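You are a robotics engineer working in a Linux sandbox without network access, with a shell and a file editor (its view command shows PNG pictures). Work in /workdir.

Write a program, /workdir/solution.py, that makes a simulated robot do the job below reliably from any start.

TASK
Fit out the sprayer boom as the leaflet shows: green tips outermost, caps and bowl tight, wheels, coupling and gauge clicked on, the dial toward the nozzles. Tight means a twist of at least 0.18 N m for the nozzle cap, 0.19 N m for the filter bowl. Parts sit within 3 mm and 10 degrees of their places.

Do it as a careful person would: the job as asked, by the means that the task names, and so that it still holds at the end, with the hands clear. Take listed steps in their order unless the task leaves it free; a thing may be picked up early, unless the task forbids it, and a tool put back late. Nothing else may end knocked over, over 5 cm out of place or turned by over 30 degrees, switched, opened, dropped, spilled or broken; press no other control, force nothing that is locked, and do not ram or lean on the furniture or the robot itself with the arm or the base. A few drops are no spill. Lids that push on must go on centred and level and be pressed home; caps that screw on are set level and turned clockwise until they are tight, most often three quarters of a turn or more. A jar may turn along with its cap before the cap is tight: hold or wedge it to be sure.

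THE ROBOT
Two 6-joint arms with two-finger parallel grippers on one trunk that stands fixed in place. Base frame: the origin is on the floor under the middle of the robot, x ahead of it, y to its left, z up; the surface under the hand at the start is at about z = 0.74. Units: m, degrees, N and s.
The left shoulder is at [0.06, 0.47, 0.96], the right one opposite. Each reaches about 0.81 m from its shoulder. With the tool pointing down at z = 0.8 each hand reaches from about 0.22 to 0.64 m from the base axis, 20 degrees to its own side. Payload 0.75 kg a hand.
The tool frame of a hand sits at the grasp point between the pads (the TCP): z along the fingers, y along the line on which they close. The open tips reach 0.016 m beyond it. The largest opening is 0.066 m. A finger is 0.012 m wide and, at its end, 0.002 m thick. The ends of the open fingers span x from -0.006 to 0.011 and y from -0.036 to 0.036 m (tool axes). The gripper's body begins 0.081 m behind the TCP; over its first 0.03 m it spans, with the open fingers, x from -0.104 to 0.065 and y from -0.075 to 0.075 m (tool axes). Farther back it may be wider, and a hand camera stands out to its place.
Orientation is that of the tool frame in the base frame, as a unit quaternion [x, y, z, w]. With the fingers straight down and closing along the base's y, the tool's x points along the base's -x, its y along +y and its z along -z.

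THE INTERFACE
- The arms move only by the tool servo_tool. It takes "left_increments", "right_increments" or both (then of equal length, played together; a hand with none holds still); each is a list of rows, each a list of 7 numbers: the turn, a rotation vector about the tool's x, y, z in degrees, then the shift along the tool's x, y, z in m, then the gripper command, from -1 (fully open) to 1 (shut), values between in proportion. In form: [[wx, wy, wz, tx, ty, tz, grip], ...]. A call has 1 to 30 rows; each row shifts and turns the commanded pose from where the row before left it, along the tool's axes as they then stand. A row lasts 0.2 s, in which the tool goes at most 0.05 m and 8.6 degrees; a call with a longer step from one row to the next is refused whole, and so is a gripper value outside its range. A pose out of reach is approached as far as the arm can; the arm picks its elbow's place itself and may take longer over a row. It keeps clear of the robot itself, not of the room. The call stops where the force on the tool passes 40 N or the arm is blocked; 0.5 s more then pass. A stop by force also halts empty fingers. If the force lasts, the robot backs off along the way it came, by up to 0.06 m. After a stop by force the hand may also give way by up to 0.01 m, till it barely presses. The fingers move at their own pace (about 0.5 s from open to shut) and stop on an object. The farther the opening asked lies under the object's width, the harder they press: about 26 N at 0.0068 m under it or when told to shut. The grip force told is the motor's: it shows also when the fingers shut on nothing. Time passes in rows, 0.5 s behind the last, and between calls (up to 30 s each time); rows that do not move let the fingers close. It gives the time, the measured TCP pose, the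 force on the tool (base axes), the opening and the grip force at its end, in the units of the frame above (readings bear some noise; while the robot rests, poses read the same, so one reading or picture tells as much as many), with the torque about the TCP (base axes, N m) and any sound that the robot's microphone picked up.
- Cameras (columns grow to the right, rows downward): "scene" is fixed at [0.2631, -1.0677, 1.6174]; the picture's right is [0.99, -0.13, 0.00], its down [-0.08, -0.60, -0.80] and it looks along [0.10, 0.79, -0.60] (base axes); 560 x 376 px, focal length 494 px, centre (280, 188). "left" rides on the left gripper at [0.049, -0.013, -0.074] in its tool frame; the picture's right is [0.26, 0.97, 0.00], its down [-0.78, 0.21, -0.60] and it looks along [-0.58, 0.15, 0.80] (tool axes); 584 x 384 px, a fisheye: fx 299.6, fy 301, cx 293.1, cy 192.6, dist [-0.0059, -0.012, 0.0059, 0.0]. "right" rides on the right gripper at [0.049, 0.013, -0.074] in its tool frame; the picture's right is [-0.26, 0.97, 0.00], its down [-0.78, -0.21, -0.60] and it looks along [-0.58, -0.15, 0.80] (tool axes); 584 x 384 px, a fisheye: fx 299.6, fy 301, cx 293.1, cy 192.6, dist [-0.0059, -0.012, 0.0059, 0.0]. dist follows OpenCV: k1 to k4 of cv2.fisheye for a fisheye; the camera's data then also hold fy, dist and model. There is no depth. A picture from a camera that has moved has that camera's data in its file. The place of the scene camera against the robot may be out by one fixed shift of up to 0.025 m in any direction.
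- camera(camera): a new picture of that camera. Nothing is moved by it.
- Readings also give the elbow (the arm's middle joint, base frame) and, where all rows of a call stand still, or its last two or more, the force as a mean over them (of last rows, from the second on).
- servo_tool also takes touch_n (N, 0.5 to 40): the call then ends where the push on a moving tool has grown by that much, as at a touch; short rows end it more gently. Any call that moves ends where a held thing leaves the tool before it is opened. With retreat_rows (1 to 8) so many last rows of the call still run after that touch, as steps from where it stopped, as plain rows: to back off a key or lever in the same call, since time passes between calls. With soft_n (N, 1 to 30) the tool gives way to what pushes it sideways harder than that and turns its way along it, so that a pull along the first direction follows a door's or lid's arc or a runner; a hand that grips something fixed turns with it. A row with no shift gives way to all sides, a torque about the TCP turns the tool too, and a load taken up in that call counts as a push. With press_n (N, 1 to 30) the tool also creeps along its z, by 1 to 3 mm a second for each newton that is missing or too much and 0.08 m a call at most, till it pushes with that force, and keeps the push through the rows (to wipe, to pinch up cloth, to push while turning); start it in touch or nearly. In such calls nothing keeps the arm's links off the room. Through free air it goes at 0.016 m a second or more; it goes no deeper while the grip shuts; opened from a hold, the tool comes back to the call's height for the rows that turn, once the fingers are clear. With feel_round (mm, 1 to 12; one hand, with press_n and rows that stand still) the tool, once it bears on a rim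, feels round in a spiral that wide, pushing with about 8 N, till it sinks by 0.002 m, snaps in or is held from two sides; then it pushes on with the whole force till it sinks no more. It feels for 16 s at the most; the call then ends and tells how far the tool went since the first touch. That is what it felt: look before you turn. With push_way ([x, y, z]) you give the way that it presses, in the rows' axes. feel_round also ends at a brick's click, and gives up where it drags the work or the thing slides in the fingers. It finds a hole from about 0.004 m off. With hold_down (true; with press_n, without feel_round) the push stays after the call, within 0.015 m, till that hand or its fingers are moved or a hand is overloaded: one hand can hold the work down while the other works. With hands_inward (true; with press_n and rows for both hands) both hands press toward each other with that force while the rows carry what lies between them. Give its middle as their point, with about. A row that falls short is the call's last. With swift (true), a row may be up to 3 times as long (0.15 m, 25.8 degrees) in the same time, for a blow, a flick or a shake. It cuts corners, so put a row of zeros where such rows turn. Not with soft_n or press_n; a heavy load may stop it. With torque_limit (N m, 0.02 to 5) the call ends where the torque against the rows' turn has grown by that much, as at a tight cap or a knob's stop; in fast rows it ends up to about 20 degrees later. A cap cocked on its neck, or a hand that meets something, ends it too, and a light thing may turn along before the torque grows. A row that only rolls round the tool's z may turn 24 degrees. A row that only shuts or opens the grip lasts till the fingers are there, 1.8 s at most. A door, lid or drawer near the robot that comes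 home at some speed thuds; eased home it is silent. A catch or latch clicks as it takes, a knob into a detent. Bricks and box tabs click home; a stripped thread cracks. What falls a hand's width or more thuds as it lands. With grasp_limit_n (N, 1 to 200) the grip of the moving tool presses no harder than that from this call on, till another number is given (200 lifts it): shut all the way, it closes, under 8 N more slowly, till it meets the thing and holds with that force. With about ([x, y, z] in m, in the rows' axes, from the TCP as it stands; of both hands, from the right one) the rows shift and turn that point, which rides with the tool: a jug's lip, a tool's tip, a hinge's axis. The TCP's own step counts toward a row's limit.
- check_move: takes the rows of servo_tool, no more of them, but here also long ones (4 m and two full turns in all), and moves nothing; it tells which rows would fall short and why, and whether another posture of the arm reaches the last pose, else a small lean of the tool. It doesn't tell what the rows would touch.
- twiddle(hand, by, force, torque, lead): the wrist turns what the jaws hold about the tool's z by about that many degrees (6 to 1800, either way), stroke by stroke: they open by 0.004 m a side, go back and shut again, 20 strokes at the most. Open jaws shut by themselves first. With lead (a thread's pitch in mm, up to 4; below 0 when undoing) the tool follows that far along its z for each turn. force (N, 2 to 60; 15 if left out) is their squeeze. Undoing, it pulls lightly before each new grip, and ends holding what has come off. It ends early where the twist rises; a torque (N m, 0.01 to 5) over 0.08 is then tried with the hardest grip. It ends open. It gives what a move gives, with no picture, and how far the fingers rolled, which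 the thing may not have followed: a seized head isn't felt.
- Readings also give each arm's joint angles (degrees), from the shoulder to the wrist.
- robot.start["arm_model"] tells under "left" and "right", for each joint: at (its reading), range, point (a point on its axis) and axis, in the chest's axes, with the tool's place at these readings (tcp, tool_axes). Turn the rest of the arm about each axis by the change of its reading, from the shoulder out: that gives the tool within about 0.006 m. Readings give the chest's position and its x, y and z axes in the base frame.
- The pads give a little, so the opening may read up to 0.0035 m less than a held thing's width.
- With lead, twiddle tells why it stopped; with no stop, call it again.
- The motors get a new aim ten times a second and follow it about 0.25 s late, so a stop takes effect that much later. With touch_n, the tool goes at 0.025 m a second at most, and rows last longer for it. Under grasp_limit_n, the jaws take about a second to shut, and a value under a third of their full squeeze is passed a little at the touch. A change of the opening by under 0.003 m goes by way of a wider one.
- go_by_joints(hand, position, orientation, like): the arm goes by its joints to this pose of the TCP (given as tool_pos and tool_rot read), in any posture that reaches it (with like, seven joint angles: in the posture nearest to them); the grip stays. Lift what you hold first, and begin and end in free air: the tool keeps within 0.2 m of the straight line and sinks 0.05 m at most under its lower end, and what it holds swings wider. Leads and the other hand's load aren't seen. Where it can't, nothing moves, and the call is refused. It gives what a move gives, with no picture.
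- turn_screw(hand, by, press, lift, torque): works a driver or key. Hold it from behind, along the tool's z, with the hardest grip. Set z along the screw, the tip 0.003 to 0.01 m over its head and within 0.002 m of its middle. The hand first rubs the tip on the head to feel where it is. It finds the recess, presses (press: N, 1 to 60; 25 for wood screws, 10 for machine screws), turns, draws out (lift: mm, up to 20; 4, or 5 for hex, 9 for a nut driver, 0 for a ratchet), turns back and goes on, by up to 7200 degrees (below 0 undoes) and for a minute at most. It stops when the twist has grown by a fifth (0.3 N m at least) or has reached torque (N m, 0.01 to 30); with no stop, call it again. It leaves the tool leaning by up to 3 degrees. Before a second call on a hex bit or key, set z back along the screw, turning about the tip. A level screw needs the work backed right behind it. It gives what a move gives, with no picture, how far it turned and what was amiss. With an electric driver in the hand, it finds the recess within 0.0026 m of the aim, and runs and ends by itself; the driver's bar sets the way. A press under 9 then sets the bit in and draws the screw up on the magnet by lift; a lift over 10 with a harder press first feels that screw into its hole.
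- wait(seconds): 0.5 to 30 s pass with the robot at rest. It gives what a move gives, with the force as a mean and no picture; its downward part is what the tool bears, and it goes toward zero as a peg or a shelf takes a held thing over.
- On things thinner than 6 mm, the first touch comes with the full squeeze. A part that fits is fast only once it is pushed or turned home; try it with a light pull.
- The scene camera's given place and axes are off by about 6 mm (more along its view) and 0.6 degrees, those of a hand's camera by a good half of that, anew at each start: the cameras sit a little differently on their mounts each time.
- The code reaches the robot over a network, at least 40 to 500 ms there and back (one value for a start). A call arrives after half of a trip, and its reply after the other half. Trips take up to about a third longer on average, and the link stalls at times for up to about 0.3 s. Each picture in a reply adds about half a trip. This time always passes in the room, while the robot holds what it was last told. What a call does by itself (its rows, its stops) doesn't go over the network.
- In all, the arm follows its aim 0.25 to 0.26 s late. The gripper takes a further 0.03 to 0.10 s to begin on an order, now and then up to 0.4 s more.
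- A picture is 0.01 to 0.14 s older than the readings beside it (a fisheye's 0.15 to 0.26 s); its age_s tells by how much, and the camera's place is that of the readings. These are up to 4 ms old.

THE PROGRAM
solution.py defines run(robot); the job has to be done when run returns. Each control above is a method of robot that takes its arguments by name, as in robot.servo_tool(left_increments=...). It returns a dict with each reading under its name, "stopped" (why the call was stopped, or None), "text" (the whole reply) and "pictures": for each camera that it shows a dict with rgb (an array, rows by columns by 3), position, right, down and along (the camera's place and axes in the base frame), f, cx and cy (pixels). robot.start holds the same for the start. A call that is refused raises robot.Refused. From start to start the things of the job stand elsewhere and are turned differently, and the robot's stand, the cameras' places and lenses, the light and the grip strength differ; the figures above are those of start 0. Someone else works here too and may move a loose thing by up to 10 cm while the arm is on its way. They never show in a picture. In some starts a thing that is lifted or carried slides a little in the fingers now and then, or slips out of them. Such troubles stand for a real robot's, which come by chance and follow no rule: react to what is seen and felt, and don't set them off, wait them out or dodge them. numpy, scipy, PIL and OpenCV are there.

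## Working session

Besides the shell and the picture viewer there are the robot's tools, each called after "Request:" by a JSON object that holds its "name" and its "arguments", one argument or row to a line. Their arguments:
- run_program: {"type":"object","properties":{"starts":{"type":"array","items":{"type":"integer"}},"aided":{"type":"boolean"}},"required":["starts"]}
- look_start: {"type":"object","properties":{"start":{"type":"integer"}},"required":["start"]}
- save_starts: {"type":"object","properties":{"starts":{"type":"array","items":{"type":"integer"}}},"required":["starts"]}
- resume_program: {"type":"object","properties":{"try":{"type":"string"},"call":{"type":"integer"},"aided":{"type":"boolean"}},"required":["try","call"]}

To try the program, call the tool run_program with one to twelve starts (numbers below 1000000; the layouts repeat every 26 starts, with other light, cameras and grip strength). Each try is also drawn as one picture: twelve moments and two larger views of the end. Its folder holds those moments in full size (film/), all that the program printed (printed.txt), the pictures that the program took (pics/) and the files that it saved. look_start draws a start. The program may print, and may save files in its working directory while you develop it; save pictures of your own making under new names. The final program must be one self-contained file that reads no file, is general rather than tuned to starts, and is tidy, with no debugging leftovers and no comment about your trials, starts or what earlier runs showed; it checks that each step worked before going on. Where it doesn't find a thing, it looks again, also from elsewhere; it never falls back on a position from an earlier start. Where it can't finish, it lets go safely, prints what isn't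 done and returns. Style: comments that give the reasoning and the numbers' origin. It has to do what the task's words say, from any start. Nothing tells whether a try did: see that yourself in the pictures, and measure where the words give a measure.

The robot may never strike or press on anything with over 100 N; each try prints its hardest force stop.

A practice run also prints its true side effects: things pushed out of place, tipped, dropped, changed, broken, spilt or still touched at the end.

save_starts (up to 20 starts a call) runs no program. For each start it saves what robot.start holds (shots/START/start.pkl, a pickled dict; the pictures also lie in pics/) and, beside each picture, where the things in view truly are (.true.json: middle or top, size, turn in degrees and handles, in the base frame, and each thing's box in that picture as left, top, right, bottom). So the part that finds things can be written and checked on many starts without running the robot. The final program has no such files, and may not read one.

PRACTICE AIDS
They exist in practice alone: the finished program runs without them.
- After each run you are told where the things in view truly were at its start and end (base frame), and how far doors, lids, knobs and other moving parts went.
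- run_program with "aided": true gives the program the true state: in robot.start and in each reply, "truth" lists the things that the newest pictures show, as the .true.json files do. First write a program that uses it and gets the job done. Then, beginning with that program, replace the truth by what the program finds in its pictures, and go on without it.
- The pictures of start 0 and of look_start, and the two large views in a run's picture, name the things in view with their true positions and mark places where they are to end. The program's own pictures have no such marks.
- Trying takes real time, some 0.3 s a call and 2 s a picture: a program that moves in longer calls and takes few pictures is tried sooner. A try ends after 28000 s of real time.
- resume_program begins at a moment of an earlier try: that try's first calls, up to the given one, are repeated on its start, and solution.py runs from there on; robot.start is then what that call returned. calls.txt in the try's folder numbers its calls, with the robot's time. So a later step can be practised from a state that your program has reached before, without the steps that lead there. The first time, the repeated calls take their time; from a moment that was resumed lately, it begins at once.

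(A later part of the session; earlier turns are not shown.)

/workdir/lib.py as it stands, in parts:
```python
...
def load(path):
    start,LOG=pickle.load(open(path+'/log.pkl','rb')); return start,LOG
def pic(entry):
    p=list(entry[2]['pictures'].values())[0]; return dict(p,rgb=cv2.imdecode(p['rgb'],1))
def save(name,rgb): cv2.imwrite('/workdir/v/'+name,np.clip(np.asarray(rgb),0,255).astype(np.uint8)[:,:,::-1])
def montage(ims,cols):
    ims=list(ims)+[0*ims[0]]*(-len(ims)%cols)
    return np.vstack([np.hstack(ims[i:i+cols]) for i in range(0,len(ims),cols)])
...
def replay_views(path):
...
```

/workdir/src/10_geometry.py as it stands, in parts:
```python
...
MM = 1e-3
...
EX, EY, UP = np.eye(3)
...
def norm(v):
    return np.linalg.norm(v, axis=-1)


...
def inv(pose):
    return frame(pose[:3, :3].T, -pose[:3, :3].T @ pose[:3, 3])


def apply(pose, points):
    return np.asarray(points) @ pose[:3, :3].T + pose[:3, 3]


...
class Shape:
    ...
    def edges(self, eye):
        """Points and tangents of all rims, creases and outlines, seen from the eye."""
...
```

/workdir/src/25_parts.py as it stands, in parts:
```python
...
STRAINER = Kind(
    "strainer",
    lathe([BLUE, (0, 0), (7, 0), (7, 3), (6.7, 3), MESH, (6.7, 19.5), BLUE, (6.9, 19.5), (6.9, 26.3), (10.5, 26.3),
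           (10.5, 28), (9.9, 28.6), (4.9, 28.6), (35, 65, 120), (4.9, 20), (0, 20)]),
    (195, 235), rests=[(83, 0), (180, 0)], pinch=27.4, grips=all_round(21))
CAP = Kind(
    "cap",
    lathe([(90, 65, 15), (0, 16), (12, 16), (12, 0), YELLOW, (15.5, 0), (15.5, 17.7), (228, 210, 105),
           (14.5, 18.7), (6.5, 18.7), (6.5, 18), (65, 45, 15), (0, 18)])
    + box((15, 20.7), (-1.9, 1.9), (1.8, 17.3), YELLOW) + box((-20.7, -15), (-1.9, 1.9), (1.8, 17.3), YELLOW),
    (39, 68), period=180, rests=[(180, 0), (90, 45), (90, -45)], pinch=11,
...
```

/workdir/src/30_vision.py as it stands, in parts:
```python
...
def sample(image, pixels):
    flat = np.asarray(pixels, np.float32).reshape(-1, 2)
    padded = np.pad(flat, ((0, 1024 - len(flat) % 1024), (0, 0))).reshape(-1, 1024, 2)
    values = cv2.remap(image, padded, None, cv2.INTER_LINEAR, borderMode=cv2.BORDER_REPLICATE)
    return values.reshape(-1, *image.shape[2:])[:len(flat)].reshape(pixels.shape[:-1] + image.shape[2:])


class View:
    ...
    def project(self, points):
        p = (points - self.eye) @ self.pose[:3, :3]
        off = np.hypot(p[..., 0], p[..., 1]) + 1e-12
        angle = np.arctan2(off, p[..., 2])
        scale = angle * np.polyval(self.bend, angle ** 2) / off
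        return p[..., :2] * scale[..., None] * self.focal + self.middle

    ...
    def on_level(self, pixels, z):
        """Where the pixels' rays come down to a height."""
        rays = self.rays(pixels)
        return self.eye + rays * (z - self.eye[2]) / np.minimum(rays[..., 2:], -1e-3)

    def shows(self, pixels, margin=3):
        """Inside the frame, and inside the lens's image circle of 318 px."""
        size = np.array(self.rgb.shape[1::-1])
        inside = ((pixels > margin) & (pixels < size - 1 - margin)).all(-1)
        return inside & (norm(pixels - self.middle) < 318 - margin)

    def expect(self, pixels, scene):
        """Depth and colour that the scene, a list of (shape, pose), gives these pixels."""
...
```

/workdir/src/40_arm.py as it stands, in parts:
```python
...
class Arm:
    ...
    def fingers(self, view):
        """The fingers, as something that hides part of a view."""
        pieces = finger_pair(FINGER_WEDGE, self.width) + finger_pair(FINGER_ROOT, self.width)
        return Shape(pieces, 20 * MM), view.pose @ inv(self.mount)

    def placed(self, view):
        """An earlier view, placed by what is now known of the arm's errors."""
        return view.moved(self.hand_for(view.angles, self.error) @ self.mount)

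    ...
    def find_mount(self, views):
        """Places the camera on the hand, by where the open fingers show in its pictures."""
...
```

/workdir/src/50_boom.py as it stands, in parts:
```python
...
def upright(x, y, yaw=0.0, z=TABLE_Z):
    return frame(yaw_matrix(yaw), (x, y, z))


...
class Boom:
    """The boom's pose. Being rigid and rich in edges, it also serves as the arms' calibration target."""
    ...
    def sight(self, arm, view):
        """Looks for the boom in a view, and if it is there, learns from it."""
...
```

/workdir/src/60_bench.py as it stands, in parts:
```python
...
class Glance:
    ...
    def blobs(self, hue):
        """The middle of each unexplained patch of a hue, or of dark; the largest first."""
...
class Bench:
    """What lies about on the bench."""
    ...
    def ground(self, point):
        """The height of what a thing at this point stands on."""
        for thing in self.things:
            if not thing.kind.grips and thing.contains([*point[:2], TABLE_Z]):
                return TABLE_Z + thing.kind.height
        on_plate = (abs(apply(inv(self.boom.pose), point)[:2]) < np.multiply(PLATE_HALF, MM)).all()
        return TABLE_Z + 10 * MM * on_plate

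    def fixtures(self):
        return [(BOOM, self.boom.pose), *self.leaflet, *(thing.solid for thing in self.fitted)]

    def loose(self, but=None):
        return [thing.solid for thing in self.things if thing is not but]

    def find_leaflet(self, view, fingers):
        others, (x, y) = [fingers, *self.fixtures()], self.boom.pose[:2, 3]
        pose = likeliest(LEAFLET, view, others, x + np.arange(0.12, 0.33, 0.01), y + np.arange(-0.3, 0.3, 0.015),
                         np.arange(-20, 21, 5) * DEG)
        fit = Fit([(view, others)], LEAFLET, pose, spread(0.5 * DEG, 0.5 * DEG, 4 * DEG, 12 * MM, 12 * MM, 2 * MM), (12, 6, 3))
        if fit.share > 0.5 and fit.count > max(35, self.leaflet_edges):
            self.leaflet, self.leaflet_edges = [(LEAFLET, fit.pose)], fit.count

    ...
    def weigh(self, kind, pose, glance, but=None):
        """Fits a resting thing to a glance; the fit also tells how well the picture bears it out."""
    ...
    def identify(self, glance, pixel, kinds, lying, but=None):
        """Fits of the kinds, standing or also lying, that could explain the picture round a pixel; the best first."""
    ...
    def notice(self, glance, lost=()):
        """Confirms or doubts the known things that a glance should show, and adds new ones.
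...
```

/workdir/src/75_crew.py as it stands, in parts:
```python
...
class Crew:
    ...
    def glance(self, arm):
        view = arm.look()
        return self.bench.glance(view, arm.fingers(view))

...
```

Request:
{"name": "run_program", "arguments": {
  "starts": [8,2],
  "aided": true
}}

```text
start 8: the program ran to its end; ended at 404 s after 152 calls; force stops 0; side effects: none; picture: runs/010_start8/film.png
truly, at the start (base frame, m): nozzle strainer middle [0.692, 0.309, 0.754], turned -150.0 degrees; green spray tip middle [0.62, 0.155, 0.751], turned 157.0 degrees; nozzle strainer middle [0.489, 0.223, 0.754], turned 1.0 degrees; red spray tip middle [0.481, 0.489, 0.751], turned -100.0 degrees; nozzle strainer middle [0.299, 0.099, 0.754], turned -72.0 degrees; red spray tip middle [0.632, 0.252, 0.751], turned 177.0 degrees; nozzle strainer middle [0.36, 0.25, 0.754], turned -130.0 degrees; green spray tip middle [0.311, 0.355, 0.751], turned 107.0 degrees; filter screen middle [0.518, -0.424, 0.766], turned 114.0 degrees; nozzle cap middle [0.652, 0.481, 0.749], turned 90.0 degrees; nozzle cap middle [0.309, 0.166, 0.749], turned -163.0 degrees; nozzle cap middle [0.612, 0.096, 0.749], turned -32.0 degrees; nozzle cap middle [0.338, 0.034, 0.749], turned -68.0 degrees; filter bowl middle [0.475, -0.252, 0.77], turned 144.0 degrees; valve wheel middle [0.286, -0.189, 0.75], turned 70.0 degrees; valve wheel middle [0.637, -0.32, 0.75], turned -175.0 degrees
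truly, at the end (base frame, m): nozzle strainer middle [0.692, 0.309, 0.754], turned -150.0 degrees; green spray tip middle [0.62, 0.155, 0.751], turned 157.0 degrees; nozzle strainer middle [0.489, 0.223, 0.754], turned 1.0 degrees; nozzle strainer middle [0.299, 0.099, 0.754], turned -72.0 degrees; red spray tip middle [0.632, 0.252, 0.751], turned 177.0 degrees; nozzle strainer middle [0.36, 0.25, 0.754], turned -130.0 degrees; green spray tip middle [0.311, 0.355, 0.751], turned 107.0 degrees; filter screen middle [0.518, -0.424, 0.766], turned 114.0 degrees; nozzle cap middle [0.652, 0.481, 0.749], turned 90.0 degrees; nozzle cap middle [0.309, 0.166, 0.749], turned -163.0 degrees; nozzle cap middle [0.612, 0.096, 0.749], turned -32.0 degrees; nozzle cap middle [0.338, 0.034, 0.749], turned -68.0 degrees; filter bowl middle [0.475, -0.252, 0.77], turned 144.0 degrees; valve wheel middle [0.286, -0.189, 0.75], turned 70.0 degrees; valve wheel middle [0.637, -0.32, 0.75], turned -175.0 degrees; pressure gauge middle [0.323, -0.049, 0.778], turned -6.0 degrees

start 2: the program ran to its end; ended at 417 s after 152 calls; force stops 0; side effects: none; picture: runs/010_start2/film.png
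truly, at the start (base frame, m): nozzle strainer middle [0.314, 0.146, 0.754], turned -139.0 degrees; green spray tip middle [0.402, 0.034, 0.761], turned -51.0 degrees; nozzle strainer middle [0.414, 0.536, 0.754], turned -22.0 degrees; red spray tip middle [0.281, 0.421, 0.751], turned 166.0 degrees; nozzle strainer middle [0.729, 0.316, 0.754], turned -96.0 degrees; red spray tip middle [0.369, 0.47, 0.751], turned 87.0 degrees; nozzle strainer middle [0.657, 0.142, 0.754], turned -173.0 degrees; green spray tip middle [0.366, 0.276, 0.751], turned 64.0 degrees; filter screen middle [0.314, -0.033, 0.766], turned -17.0 degrees; nozzle cap middle [0.38, 0.337, 0.749], turned -142.0 degrees; nozzle cap middle [0.312, 0.059, 0.749], turned 60.0 degrees; nozzle cap middle [0.478, 0.488, 0.749], turned 27.0 degrees; nozzle cap middle [0.308, 0.292, 0.749], turned -8.0 degrees; filter bowl middle [0.354, -0.265, 0.77], turned 26.0 degrees; valve wheel middle [0.657, -0.068, 0.75], turned 2.0 degrees; valve wheel middle [0.479, -0.218, 0.75], turned -119.0 degrees
truly, at the end (base frame, m): nozzle strainer middle [0.314, 0.146, 0.754], turned -139.0 degrees; green spray tip middle [0.402, 0.034, 0.761], turned -51.0 degrees; nozzle strainer middle [0.414, 0.536, 0.754], turned -22.0 degrees; red spray tip middle [0.281, 0.421, 0.751], turned 166.0 degrees; nozzle strainer middle [0.729, 0.316, 0.754], turned -96.0 degrees; red spray tip middle [0.369, 0.47, 0.751], turned 87.0 degrees; nozzle strainer middle [0.657, 0.142, 0.754], turned -173.0 degrees; green spray tip middle [0.366, 0.276, 0.751], turned 64.0 degrees; filter screen middle [0.314, -0.033, 0.766], turned -17.0 degrees; nozzle cap middle [0.38, 0.337, 0.749], turned -142.0 degrees; nozzle cap middle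 [0.312, 0.059, 0.749], turned 60.0 degrees; nozzle cap middle [0.478, 0.488, 0.749], turned 27.0 degrees; nozzle cap middle [0.308, 0.292, 0.749], turned -8.0 degrees; filter bowl middle [0.354, -0.265, 0.77], turned 26.0 degrees; valve wheel middle [0.657, -0.068, 0.75], turned 2.0 degrees; valve wheel middle [0.479, -0.218, 0.75], turned -119.0 degrees
```

```bash
cd /workdir && cat runs/010_start8/note.txt runs/010_start2/note.txt | tr -s ' '
```

```text
[8] all1 [-1.7 -0.8 1.6] [ 1.2 0.8 -0.7] [ 0.1 -0.8 -0.5] [1.1 0.8 2.6] [-0.6 1.7 -3.3] [ 0.04 0.07 0.25 -0.21 -0.09 0.01]
[14] all1 [ 0.8 -0.3 -0.9] [ 0.6 -0.6 0.6] [-1.5 0.4 0.7] [ 0.6 1.4 -0.3] [-0.3 1.3 -5. ] [ 0.03 0.13 -0.08 -0.27 -0.22 -0.11]
[20] all1 [1.1 0.4 0.4] [-0.5 0.5 0.8] [-0.7 -0.5 1.9] [ 0.6 -0.4 -2.6] [ 0.4 -0.7 -7.6] [-0.02 -0.03 0.25 0.05 0.38 -0.14]
[26] all1 [ 0.4 -1. -0.5] [ 1.2 -0.7 0.2] [-1.6 0.2 -0.4] [ 1.5 -0.1 0.5] [ 0.1 0.9 -5. ] [-0.02 0.02 0.27 -0.05 -0.07 -0.11]
[32] all1 [-0.4 2.3 -2.5] [ 0. -2. 3.1] [1. 0.1 0.8] [-1.8 0.1 -1.8] [-1. 0. -5.4] [-0. -0. -0.07 -0.21 0.08 0.02]
[38] all.7 [ 0.9 -1.7 5.6] [-1.3 1.3 -1. ] [1.1 0.4 0.1] [ 0.3 0.4 -2.8] [ 1.1 -0.8 -3.9] [-0.01 -0.23 -0.17 -0.06 0.01 -0. ]
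[44] all.7 [ 1.1 -0.7 2. ] [-1.1 1.3 -0.9] [ 2. -1.2 1.5] [-1.2 -0.3 0.3] [ 0.5 -1.3 -2. ] [ 0. -0.08 -0.2 -0.1 0.18 0.01]
[50] all.7 [ 0.7 -2.2 3.7] [ 0. -0.6 0.9] [-0.6 1.3 -1.7] [-0.1 -0.5 -1.1] [ 1.8 -2.3 -2.1] [-0.02 -0.13 -0.36 -0.05 0.12 -0.03]
[56] all.7 [ 1.1 -1. 2.7] [2.5 0.1 1.9] [-0.2 0.4 0.1] [-0.5 0.5 -1.1] [-0.6 0.5 -3.6] [-0. -0.19 0.04 -0.05 -0.05 -0.04]
[62] all.7 [ 1.5 -1. 6.2] [-1.1 1.4 -2.1] [ 2.3 -1.1 -1.6] [0.4 0.4 0.1] [-1.6 1.9 -3.5] [-0. -0.14 0.17 -0. -0.48 -0.03]
[68] wrist1 [-1.5 1.5 -0.3] [-0.4 -1.1 -0.2] [-0.3 0.5 0.4] [ 1.3 -0.2 0.3] [ 1. 0.2 -4.9] [ 0. -0.02 0.28 0. 0.26 -0.01]
[74] wrist1 [ 1.3 -0.3 -1.1] [-0.3 -0.2 -1.2] [ 0.6 -0.6 -1.9] [-1.7 1.6 -1.6] [-0. 0.7 -4.7] [ 0.06 -0.08 -0.05 -0.01 0.37 -0.06]
[80] wrist1 [-0.2 0.5 -0.7] [ 1.2 -1.8 -0.4] [ 0.6 0.2 -0.3] [-1.3 0.7 0. ] [-1.4 0.1 -4.4] [ 0. 0.16 -0.18 -0.16 -0.08 -0.06]
[86] wrist1 [-1.5 -0.5 -4.2] [ 1.1 0.6 -4.2] [-1.5 -0.3 -3.8] [ 0.1 -0.7 -3.7] [ 1.1 -0.5 -6.9] [ 0. -0.06 -0.05 0.22 0.04 0.06]
[92] wrist1 [0.3 0.9 0.1] [-0.1 -1.1 0.2] [-0.2 0.6 -0.8] [-0.7 1.3 -0.2] [-0.3 0.8 -4.4] [-0. -0.05 0.13 -0. 0.34 0. ]
[98] wrist.6 [1.4 1.1 1.6] [-1. 0.8 1.6] [ 0. -0.3 -0.1] [-0.5 0.4 -0.7] [-0.5 0.3 -3.1] [-0. 0.03 -0.38 -0.06 -0.5 -0.02]
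[104] wrist.6 [ 0.4 -1.2 2. ] [0.2 0.6 1.6] [-0.7 -0.7 1.5] [-1. 1.1 2.1] [1.4 0.1 0.5] [ 0.01 -0.17 -0.18 0.21 0.32 -0.06]
[110] wrist.6 [ 1.4 -3.4 0.4] [-0.1 0.3 0.2] [-0. 0.4 0.3] [-0. 0.3 0.4] [-1.1 0.5 -3.6] [-0. -0.14 0.25 -0.16 0.06 -0.05]
[116] wrist.6 [0.9 0.2 1.8] [0.3 0.5 1.1] [-1.9 -0.9 1.1] [1.3 1.8 1.5] [-0.2 1.4 -2.7] [-0.06 -0.24 0.46 -0.21 0.33 -0. ]
[122] wrist.6 [ 1.2 -0.3 1.4] [ 0. -0.1 0.9] [0. 0.1 1. ] [-0. 0.1 1.1] [-0.2 1. -1.4] [ 0.01 -0.21 0.07 -0.11 -0.19 0.09]
[128] dither [-1. -2.3 -0.2] [1.4 0.4 1. ] [-2.1 1.6 -2. ] [ 1.3 -1. 2.2] [ 2.1 -0.4 -2.8] [-0.02 0.22 -0.2 -0.33 -0.13 -0.12]
[134] dither [ 0.9 1.7 -1. ] [-2.2 -1.4 1.7] [ 1. 0. -0.1] [-0.3 0.5 0.3] [-0.4 -0.4 -5.6] [ 0.03 0.44 -0.41 -0.27 -0.23 0. ]
[140] dither [-1.2 -1.1 -1.8] [0.9 0.4 0.3] [ 0.3 -2.3 1.5] [-0.2 2.2 -0.7] [-0.2 1.7 -3.8] [-0. -0.03 -0.14 -0.11 -0.11 -0.03]
[146] dither [ 1. 0.5 -0.7] [-1.3 -0.6 0.2] [0.4 0.1 0.6] [-1.1 -0.6 -0.6] [-1.5 0.5 -3.9] [-0.01 -0.1 0.04 -0.16 -0.26 -0.03]
[152] dither [-0.6 -1.3 0.9] [ 0.4 -1.4 1.2] [-2.5 1.8 -2.7] [ 2.7 -0.6 1.5] [ 2.7 -1.7 -2.5] [ 0. 0.14 -0.25 -0.27 -0.11 -0.11]
[152] real 151 cpu 1
[8] all1 [-3.7 0.9 -0.8] [ 0.9 -2.2 0.8] [-1.2 1.8 -0.9] [ 1.5 -2.7 1.4] [-0. -1.2 -4.4] [ 0. 0.12 0.15 0.15 -0.3 0.11]
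[14] all1 [-0.5 -0.2 -1. ] [-0.4 -2.1 -0.3] [0.6 0.9 1.4] [-0.7 -0.5 -1.3] [-2.1 0.8 -4.7] [-0. 0.01 -0.14 -0.11 -0.69 -0.09]
[20] all1 [ 0.1 -1. 0.5] [ 0.6 0.3 -1.2] [-2.1 0.9 -0.1] [ 2. -1. 0.4] [ 1. 0. -3.] [-0. 0.07 -0.24 0. -0.69 -0. ]
[26] all1 [ 1.4 0.7 -0.1] [-0.1 -0.4 1. ] [-1.1 1.3 -1.3] [-0.1 -2.1 1.3] [-0.9 -0.7 -3.2] [ 0.09 0.26 -0.37 -0.1 -0.83 -0.23]
[32] all1 [-0.3 3.4 0.3] [ 2.1 -2.7 -1.4] [-1.8 1.5 0.1] [ 0.5 -1.2 1.7] [-0.5 0.2 -2.3] [ 0.03 -0.15 0.27 -0. -0.13 0.03]
[38] all.7 [ 0.4 -0.4 4.3] [-0.1 1.8 -2.1] [-0.2 -0.7 -1. ] [ 2.1 -1. 2.6] [-0.1 0.7 -2.4] [-0. -0.24 0.62 -0.05 0.03 -0.01]
[44] all.7 [ 1.5 -1. 1. ] [-2.6 0.9 -1.1] [ 2.1 -1.7 1.3] [-0.9 1.1 -0.5] [-0.5 0.7 -0.7] [-0.02 -0.25 -0.32 -0.06 -0.41 -0.04]
[50] all.7 [ 1.5 -1.7 5. ] [-2.6 0.3 -1.6] [ 1.2 -0.7 -0. ] [-1.6 0.5 -2.5] [-2.4 1.2 -3.9] [ 0. -0.23 -0.1 0.11 -0.54 0.06]
[56] all.7 [ 1.9 -0.5 2.6] [-0.3 1.7 -0.1] [ 2. -2.3 -1.6] [-1.4 0.8 -2.4] [-1.7 1.2 -4.9] [-0. -0.36 0.35 0.11 0.19 0.07]
[62] all.7 [ 2.8 -0.7 2.3] [ 0.2 1.9 -3.7] [-1.7 -0.8 0.7] [-0.9 -1.3 0.5] [ 0.3 -2.2 -1.4] [-0.03 0.01 -0.43 -0.11 -0.22 -0.06]
[68] wrist1 [-0.5 -0.4 -0.8] [-0.8 1.7 -1.4] [ 1.3 -2. 0.8] [-0.6 1.6 -0.2] [-0.4 1.6 -5.5] [ 0. 0.12 0.05 0. 0.17 -0.01]
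[74] wrist1 [ 0.2 0.8 -0.1] [-1.1 -0.2 -0.1] [ 2.5 0.2 -0.5] [-2.2 0.6 -0.8] [-3.7 1.8 -3.7] [ 0.04 -0.33 0.36 -0.06 -0.12 -0.06]
[80] wrist1 [-2.2 0.7 -0.7] [ 0.5 -0.3 -0.2] [-1.4 -0.8 -0.1] [ 1. 0.6 -1.3] [ 0.3 1.1 -6. ] [-0. 0.12 -0.08 0.11 -0.26 0.09]
[86] wrist1 [ 0.1 1.5 -0.5] [ 0.9 -1.7 1.5] [ 0.5 -1.4 1.5] [-1.4 2.3 -0.1] [-1.7 2.8 -1.7] [-0. -0.37 0.17 0.05 -0.1 0.03]
[92] wrist1 [-1.5 0.1 -0.8] [ 1.3 -0.5 0.6] [-0.6 -0.7 0.7] [-0.2 0.8 1.2] [-1.4 2. -5.7] [-0. 0.17 0.28 0.06 0.04 0.04]
[98] wrist.6 [1.2 3.4 2.1] [ 1.4 -1.1 2.1] [-1.4 -0.2 1.3] [-0.5 0.7 1.3] [ 0.1 0.3 -2.7] [ 0. 0.15 -0.27 -0. -0.12 0.01]
[104] wrist.6 [-1.3 -2.7 2.6] [-0.1 -0.4 2.6] [-0.1 -0.1 2.1] [-0.1 2.3 0.8] [-0.6 3. -1.3] [ 0. -0.21 -0. -0.05 -0.32 -0.07]
[110] wrist.6 [0.5 1. 0.7] [-0.5 -0.3 1. ] [ 0.1 -0.8 2.1] [ 0.6 -1.1 2.2] [-0.2 -0. -2.1] [ 0. -0.27 0.54 0. 0.27 0.17]
[116] wrist.6 [-0.2 -0.4 1.5] [-0.7 0. 0.5] [0.6 1. 0.7] [ 0.3 -0.8 1. ] [-0.1 -0.8 -0.9] [-0. -0.13 -0.2 0.05 -0.42 0.01]
[122] wrist.6 [ 0.6 -0.6 3.2] [-1.6 1.5 1.3] [ 0.3 -0.3 2. ] [-0.2 0.3 2.3] [ 0.2 0. -2. ] [ 0. 0.2 -0.29 0.05 -0.2 0.04]
[128] dither [-2.4 1.1 0.1] [ 1. 0.1 -1.9] [ 0.5 -0.3 1.2] [-1.7 0.4 2.2] [-1.1 -0.1 -1.5] [ 0. 0.21 -0.44 0.05 -0.33 0.04]
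[134] dither [-1.2 -0.1 1.4] [-0.2 1. -1.3] [ 0.5 -1.3 1.7] [ 0.7 -1. 0.7] [-0.7 0.3 -5.6] [-0. 0.16 0.18 -0. -0.18 -0. ]
[140] dither [-1.8 -0.9 3. ] [ 0.8 1.8 -0.4] [ 1.3 -1.4 2.5] [ 0.5 -0.7 -1.7] [-0.5 -0. -5.8] [-0. -0.24 0.46 0. 0.22 -0.02]
[146] dither [-2. -0.1 -0.5] [ 1.6 0.9 -1.9] [-0.6 -1.8 4.2] [-0.7 0.9 -4.3] [-1.1 1.2 -6.1] [-0.03 0.08 -0.56 -0.06 -0.89 -0.19]
[152] dither [ 1.3 -0.5 1.1] [-1.3 -0.8 -0.1] [-1.7 1.1 -0.2] [ 1.7 -0.1 0.9] [ 1.8 -0.3 -3.5] [ 0.01 0.07 -0.04 0. 0.03 0.01]
[152] real 156 cpu 1
```

```bash
cd /workdir && export OMP_NUM_THREADS=1
python3 - <<'EOF'
from lib import *
start,LOG=load('runs/008_start8')
n=0
for e in LOG:
    if e[0]=='x': continue
    n+=1
    if e[0]=='camera' and n in(72,81,92,97): 
        print(n,[t for t in e[2]['truth'] if 'strainer' in t['name']][-1:], len(e[2]['truth']), [t['name'] for t in e[2]['truth']][-4:])
ims=[];n=0
for e in LOG:
    if e[0]=='x': continue
    n+=1
    if e[0]=='camera' and n in(72,77,81,92,97,99): ims.append(pic(e)['rgb'])
save('a.png',montage(ims,3))
EOF
```

```text
72 [{'name': 'nozzle strainer', 'centre': [0.36, 0.25, 0.754], 'size': [0.021, 0.021, 0.029], 'yaw': -130.0, 'tilt': 0, 'foot_top_z': [0.74, 0.769]}] 16 ['nozzle cap', 'filter bowl', 'valve wheel', 'valve wheel']
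81 [{'name': 'nozzle strainer', 'centre': [0.437, 0.071, 0.831], 'size': [0.021, 0.021, 0.029], 'yaw': -68.0, 'tilt': 2, 'foot_top_z': [0.816, 0.846]}] 16 ['nozzle cap', 'filter bowl', 'valve wheel', 'valve wheel']
92 [{'name': 'nozzle strainer', 'centre': [0.435, 0.07, 0.808], 'size': [0.021, 0.021, 0.029], 'yaw': -68.0, 'tilt': 2, 'foot_top_z': [0.793, 0.823]}] 16 ['nozzle cap', 'filter bowl', 'valve wheel', 'valve wheel']
97 [{'name': 'nozzle strainer', 'centre': [0.435, 0.07, 0.803], 'size': [0.021, 0.021, 0.029], 'yaw': -62.0, 'tilt': 0, 'foot_top_z': [0.788, 0.817]}] 16 ['nozzle cap', 'filter bowl', 'valve wheel', 'valve wheel']
```

View /workdir/v/a.png

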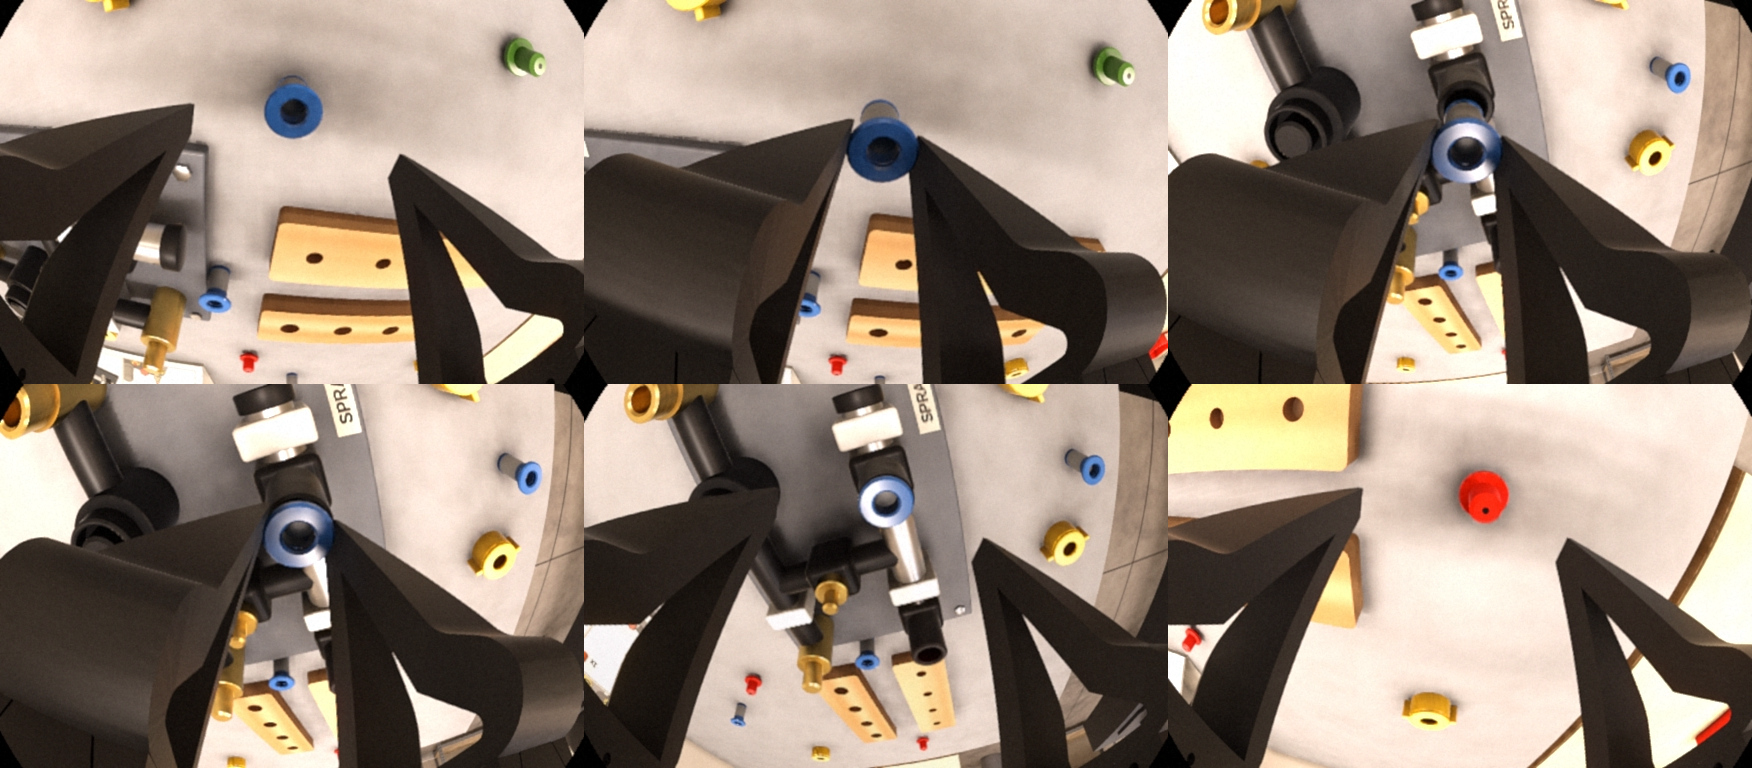

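```bash
cd /workdir && export OMP_NUM_THREADS=1 && cat >> lib.py <<'EOF'
def calls(path):
    start,LOG=load(path); out={};n=0
    for e in LOG:
        if e[0]=='x': out.setdefault(('x',n),[]).append(e); continue
        n+=1; out[n]=e
    return out
def sheet(path,ns,cols=3,name='a.png',scale=1):
    C=calls(path); ims=[]
    for n in ns:
        while C[n][0]!='camera': n-=1
        p=pic(C[n]); im=cv2.resize(p['rgb'],None,fx=scale,fy=scale,interpolation=cv2.INTER_AREA if scale<1 else cv2.INTER_CUBIC)
        cv2.putText(im,str(n),(5,20),0,.6,(255,0,255),2); ims.append(im)
    save(name,montage(ims,cols))
EOF
grep -n -B2 -A3 "inspect \[\]" runs/008_start25/note.txt | cut -c1-200; python3 - <<'EOF'
from lib import *
sheet('runs/008_start8',[43,56,59,62,54],name='a.png',scale=.8)
sheet('runs/008_start25',[n for n,e in calls('runs/008_start25').items() if isinstance(n,int) and 52<n<61 and e[0]=='camera'],name='b.png',scale=.8)
EOF
```

```text
13-[55] SEAT strainer at 50 mm along the boom
14-[55]   pick strainer [0.45 0.31 0.75] left direct 0.6 pitch 12.0
15:[57]     inspect []
16-[57] TROUBLE the strainer is no longer where it was
17-[57]   pick strainer [0.54 0.17 0.75] left direct 0.6 pitch 12.0
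18-[60]     inspect [(128, (0.47), (0.77), 0)]
```

View /workdir/v/a.png

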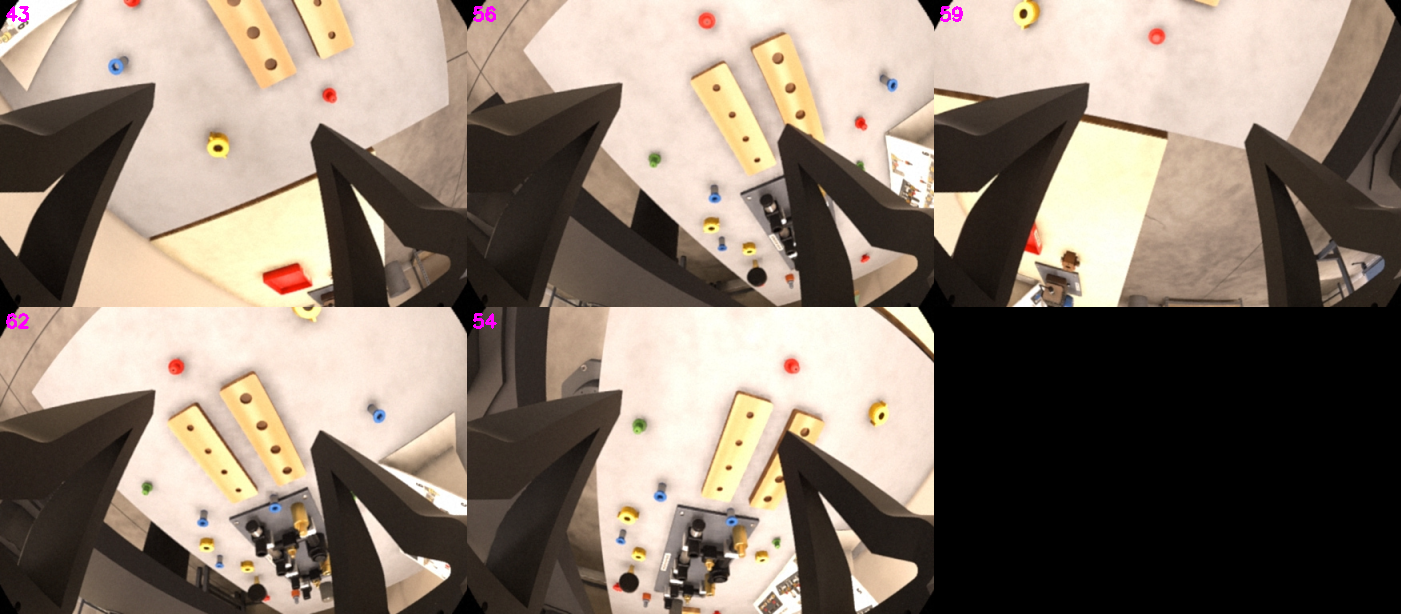

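View /workdir/v/b.png

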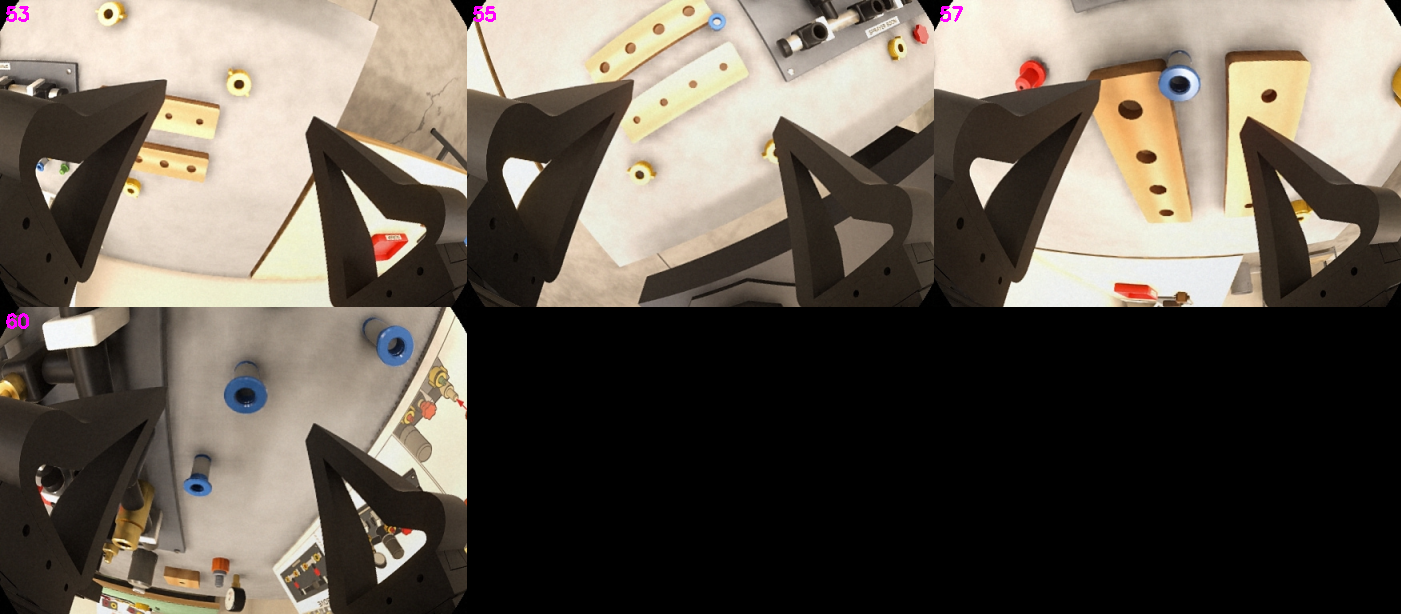

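```bash
cd /workdir && export OMP_NUM_THREADS=1 && cat >> lib.py <<'EOF'
def recal(path):
    arms,V=replay_views(path); B=Boom(arms); C=calls(path); ns=[n for n in C if isinstance(n,int) and C[n][0]=='camera']
    if not os.path.exists(path+'/cal.pkl'):
        for a in arms:
            mine=[v for b,v in V if b is a][:8]; a.find_mount(mine[:3])
            for v in mine: B.sight(a,v)
        pickle.dump((B.pose,[(a.error,a.mount) for a in arms]),open(path+'/cal.pkl','wb'))
    B.pose,c=pickle.load(open(path+'/cal.pkl','rb'))
    for a,(e,m) in zip(arms,c): a.error,a.mount=e,m
    return arms,B,{n:(a,a.placed(v)) for n,(a,v) in zip(ns,V)}
EOF
cat b7.py; cat > b16.py <<'EOF'
from lib import *
for path,last,P,kind in(('runs/008_start8',62,[.652,.481,.749],CAP),('runs/008_start25',57,[.452,.308,.754],STRAINER)):
    arms,B,V=recal(path); be=Bench(B); P=np.array(P)
    for n,(a,v) in V.items():
        if n>last: break
        if n<36 and be.leaflet_edges<60 and v.shows(v.project(apply(B.pose,.22*EX))): be.find_leaflet(v,a.fingers(v))
        g=be.glance(v,a.fingers(v)); px=v.project(P)
        if v.shows(px) and n>36:
            print(n,'ground',be.ground(v.on_level(px,.76)),[(round(f.share,2),round(f.likeness,2)) for f in be.identify(g,px,[kind],False)],[b.round() for b in g.blobs(kind.hue) if norm(b-px)<25],sample(v.rgb,px+[6,0]))
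            f=be.weigh(kind,upright(*P[:2],np.pi/2),g); print('   direct',f.share,f.likeness,f.in_sight)
        be.notice(g)
        if n>36: print('  ',[(t.kind.name,t.credit,len(t.eyes),t.sure) for t in be.things if norm(t.centre-P)<.06])
EOF
python3 b16.py
```

```text
from lib import *
from collections import Counter
for s in map(int,sys.argv[1:]):
    arms,B,V=calibrated(s); be=Bench(B); T=truth(s); t0=time.time()
    for i in (2,13,3,14):
        if be.leaflet_edges<60: be.find_leaflet(V[i][1],V[i][0].fingers(V[i][1]))
    for vi,(a,v) in enumerate(V): be.notice(be.glance(v,a.fingers(v)))
    print(s,round(time.time()-t0),[sum(t.sure and t.kind is k for t in be.things) for k in be.KINDS],'unsure',[(t.kind.name,t.credit,t.centre[:2]) for t in be.things if not t.sure])
    E=[]
    for t in T:
        c=min((x for x in be.things if x.kind.name==NAMES.get(t['name'],t['name'])),key=lambda x:norm(x.centre-t['centre']),default=None)
        if c is None or norm(c.centre-t['centre'])>.015: print('   missed',t['name'],t['centre'])
        else: E.append((c.centre-t['centre'])/MM)
    print('   err',np.mean(E,0),np.std(E,0))
39 ground 0.74 [(np.float64(0.56), np.float64(0.53)), (np.float64(0.5), np.float64(0.52))] [array([212., 203.])] [182.43 173.79  72.52]
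   direct 0.5527277831625841 0.5318787664964909 1.0
   [('cap', 2, 2, np.True_)]
41 ground 0.74 [] [array([110., 113.])] [62.93 53.1  49.02]
   direct 0.23831130891991809 0.5189497476729529 0.11920529801324503
   [('cap', 2, 2, np.True_)]
43 ground 0.74 [(np.float64(0.65), np.float64(0.73)), (np.float64(0.5), np.float64(0.71))] [array([273., 178.]), array([282., 192.])] [202.42 216.88 100.82]
   direct 0.6142021570940475 0.7403142984646561 1.0
   [('cap', 3, 3, np.True_)]
47 ground 0.74 [] [] [27.91 24.96 19.68]
   direct 0.0 0.0 0.0
   [('cap', 3, 3, np.True_)]
49 ground 0.74 [] [array([112., 356.])] [213.69 221.02 224.68]
   direct 0.0 0.0 0.0
   [('cap', 3, 3, np.True_)]
51 ground 0.74 [] [array([ 90., 339.])] [207.36 208.5  209.79]
   direct 0.0 0.0 0.0
   [('cap', 3, 3, np.True_)]
54 ground 0.74 [(np.float64(0.7), np.float64(0.61)), (np.float64(0.68), np.float64(0.61))] [array([511., 130.])] [163.97 165.41  95.93]
   direct 0.6815828356094986 0.6105119557922589 1.0
   [('cap', 4, 4, np.True_)]
   [('cap', 4, 4, np.True_)]
59 ground 0.74 [(np.float64(0.57), np.float64(0.42)), (np.float64(0.54), np.float64(0.42))] [array([123.,  16.])] [188.86 187.81  82.83]
   direct 0.5760433321320074 0.4334481579184609 0.9090909090909091
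   [('cap', 4, 5, np.True_)]
   [('cap', 4, 5, np.True_)]
37 ground 0.74 [(np.float64(0.55), np.float64(0.71))] [array([296., 271.])] [177.21 133.77  85.76]
   direct 0.5462843489839677 0.7126222266539186 1.0
   [('strainer', 1, 1, False)]
39 ground 0.74 [(np.float64(0.56), np.float64(0.66))] [array([382., 248.])] [158.05 146.71 136.34]
   direct 0.602250260878364 0.6815855899760753 1.0
   [('strainer', 2, 2, np.True_)]
41 ground 0.74 [(np.float64(0.68), np.float64(0.63))] [array([225., 257.])] [181.79 145.44  94.57]
   direct 0.6375406005311461 0.6211647738044219 1.0
   [('strainer', 3, 3, np.True_)]
44 ground 0.74 [] [] [144.4  122.54  68.03]
   direct 0.3079001426310881 -0.055283459135877594 0.8053097345132744
   [('strainer', 3, 3, np.True_)]
46 ground 0.74 [] [] [190.98 190.68 191.33]
   direct 0.4361841582855829 -0.053306024174352575 1.0
   [('strainer', 3, 3, np.True_)]
48 ground 0.74 [] [] [34.73 29.62 22.95]
   direct 0.0 0.0 0.0
   [('strainer', 3, 3, np.True_)]
51 ground 0.74 [(np.float64(0.55), np.float64(0.69))] [array([356., 280.])] [124.92  91.68  58.42]
   direct 0.5443589797596584 0.6878057797402338 1.0
   [('strainer', 4, 4, np.True_)]
53 ground 0.74 [] [] [44.31 39.52 33.51]
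   direct 0.0 0.0 0.0
   [('strainer', 4, 4, np.True_)]
55 ground 0.74 [] [array([312.,  27.])] [112.36 147.81 194.66]
   direct 0.33258954526950846 0.271110162525375 1.0
   [('strainer', 4, 4, np.True_)]
57 ground 0.74 [] [] [79.24 75.5  72.46]
   direct 0.019855935989663513 -0.022346267893641948 1.0
   [('strainer', 4, 4, np.True_)]
```

```bash
cd /workdir && export OMP_NUM_THREADS=1 && cat >> lib.py <<'EOF'
def overlay(v,solids,scale=1.5):
    im=cv2.resize(np.clip(v.rgb,0,255).astype(np.uint8),None,fx=scale,fy=scale,interpolation=cv2.INTER_CUBIC)
    for sh,po in solids:
        P=apply(po,sh.edges(apply(inv(po),v.eye))[0]); px=v.project(P); k=v.shows(px); P,px=P[k],px[k]
        if len(P):
            for p in px[v.expect(px,[(sh,po)])[0]>norm(P-v.eye)-.5*MM]: im[int((p[1]+.5)*scale),int((p[0]+.5)*scale)]=(0,255,0)
    return im
EOF
cat > b16.py <<'EOF'
from lib import *
ims=[]
for path,show in(('runs/008_start8',(54,62)),('runs/008_start25',(55,57))):
    arms,B,V=recal(path); be=Bench(B); C=calls(path)
    for n,(a,v) in V.items():
        if n>show[1]: break
        if n<36 and be.leaflet_edges<60 and v.shows(v.project(apply(B.pose,.22*EX))): be.find_leaflet(v,a.fingers(v))
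        g=be.glance(v,a.fingers(v)); be.notice(g)
        if n in show: ims.append(overlay(v,be.fixtures()+be.loose()+[a.fingers(v)])); print(n,[t['centre'] for t in C[n][2]['truth'] if 'strainer' in t['name']],pic(C[n]).get('age_s'))
    print([(t.kind.name,t.centre,t.credit,t.sure) for t in be.things if t.kind is (CAP if '8_start8' in path else STRAINER)])
save('a.png',montage(ims,2))
print(C[56][1],C[56][2]['text'])
EOF
python3 b16.py | cut -c1-1500
```

```text
54 [[0.692, 0.309, 0.754], [0.489, 0.223, 0.754], [0.299, 0.099, 0.754], [0.36, 0.25, 0.754]] 0.23
62 [[0.692, 0.309, 0.754], [0.489, 0.223, 0.754], [0.299, 0.099, 0.754], [0.36, 0.25, 0.754]] 0.229
[('cap', array([0.61, 0.09, 0.75]), 4, np.True_), ('cap', array([0.31, 0.16, 0.75]), 4, np.True_), ('cap', array([0.65, 0.48, 0.75]), 4, np.True_), ('cap', array([0.34, 0.03, 0.75]), 1, False)]
55 [[0.611, 0.2, 0.754], [0.525, 0.076, 0.754], [0.452, 0.308, 0.754], [0.547, 0.156, 0.754]] 0.208
57 [[0.611, 0.2, 0.754], [0.525, 0.076, 0.754], [0.452, 0.308, 0.754], [0.547, 0.156, 0.754]] 0.233
[('strainer', array([0.52, 0.08, 0.75]), 4, np.True_), ('strainer', array([0.54, 0.17, 0.75]), 4, np.True_), ('strainer', array([0.61, 0.21, 0.75]), 4, np.True_), ('strainer', array([0.45, 0.31, 0.75]), 4, np.True_)]
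{'left_increments': [[-4.1078552306369e-13, -8.522966028060388e-13, 7.679381697948504e-14, -6.5911686090179735e-15, 3.4381409097182443e-15, 3.7062596719561175e-15, -1.0], [0.0, 0.0, 0.0, 0.0, 0.0, 0.0, -1.0], [0.07208565327705026, -1.0456010274261858, 2.9212558753277666, 0.0009794021340957615, -0.0011007530407715377, 0.004576528913719507, -1.0], [-0.38995919844297905, -1.9299110374064494, 6.001556694074081, 0.006366743075185255, -0.001294736529614941, 0.01362123865526619, -1.0], [-0.4209009001836404, -1.42442042196746, 4.631309714212972, 0.004799124580093637, -0.0009900641832339546, 0.011026176879265848, -1.0], [-0.4209009001836404, -1.42442042196746, 4.631309714212972, 0.0049724700056388346, -0.001465796615905655, 0.01089561300335415, -1.0], [-0.7075385754211666, -1.6460276624606855, 5.73491816382028, 0.0058336203986496474, -0.0012636926006040744, 0.014415203827036349, -1.0], [-0.7075385754211666, -1.6460276624606855, 5.73491816382028, 0.0060800096002260684, -0.002037466511403972, 0.0142235143616278, -1.0], [-0.9592389930390012, -1.6039204530081053, 6.164628518204066, 0.006282894198741566, -0.0014654608736997612, 0.016307196062207433, -1.0], [-0.9592389930390012, -1.6039204530081053, 6.164628518204066, 0.006527288398254359, -0.0024268547310429905, 0.016095088094714712, -1.0], [-1.068190832780057, -1.3481474826486242, 5.847256025915991, 0.006111624415027192, -0.001600000290682945, 0.01612308500813273, -1.0], [-1.068190832780057, -1.3481474826486242, 5.847256025915991, 0.00627
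left_tool_pos: [0.4525, 0.2972, 0.8052]
left_tool_rot: [-0.521, 0.845, 0.04, 0.117]
left_contact_force: [0.4, 0.0, 2.2]
left_mean force: [0.42, 0.31, 1.42]
left_wrist_torque: [0.03, 0.06, 0.03]
left_width: 0.066
left_grip_force: 0.0
left_joint angles: [30.3, 27.9, 0.0, 103.5, -19.1, 47.9, 106.3]
left_elbow: [0.227, 0.373, 1.1968]
right_tool_pos: [0.2744, -0.5685, 1.017]
right_tool_rot: [0.038, 0.999, -0.003, -0.018]
right_contact_force: [1.2, 0.0, 0.2]
right_mean force: [0.94, -0.26, 0.06]
right_wrist_torque: [0.01, 0.01, 0.02]
right_width: 0.066
right_grip_force: 0.0
right_joint angles: [-23.8, -21.5, 0.0, 120.0, -1.1, 83.3, -19.2]
right_elbow: [0.0101, -0.448, 1.261]
left joints allow a turn about the tool's z of: [280.0, -70.0]
chest position: [0.0, -0.0001, 0.9598]
chest axes: [[1.0, 0.0, 0.0], [0.0, 1.0, 0.0], [0.0, 0.0, 1.0]]
```

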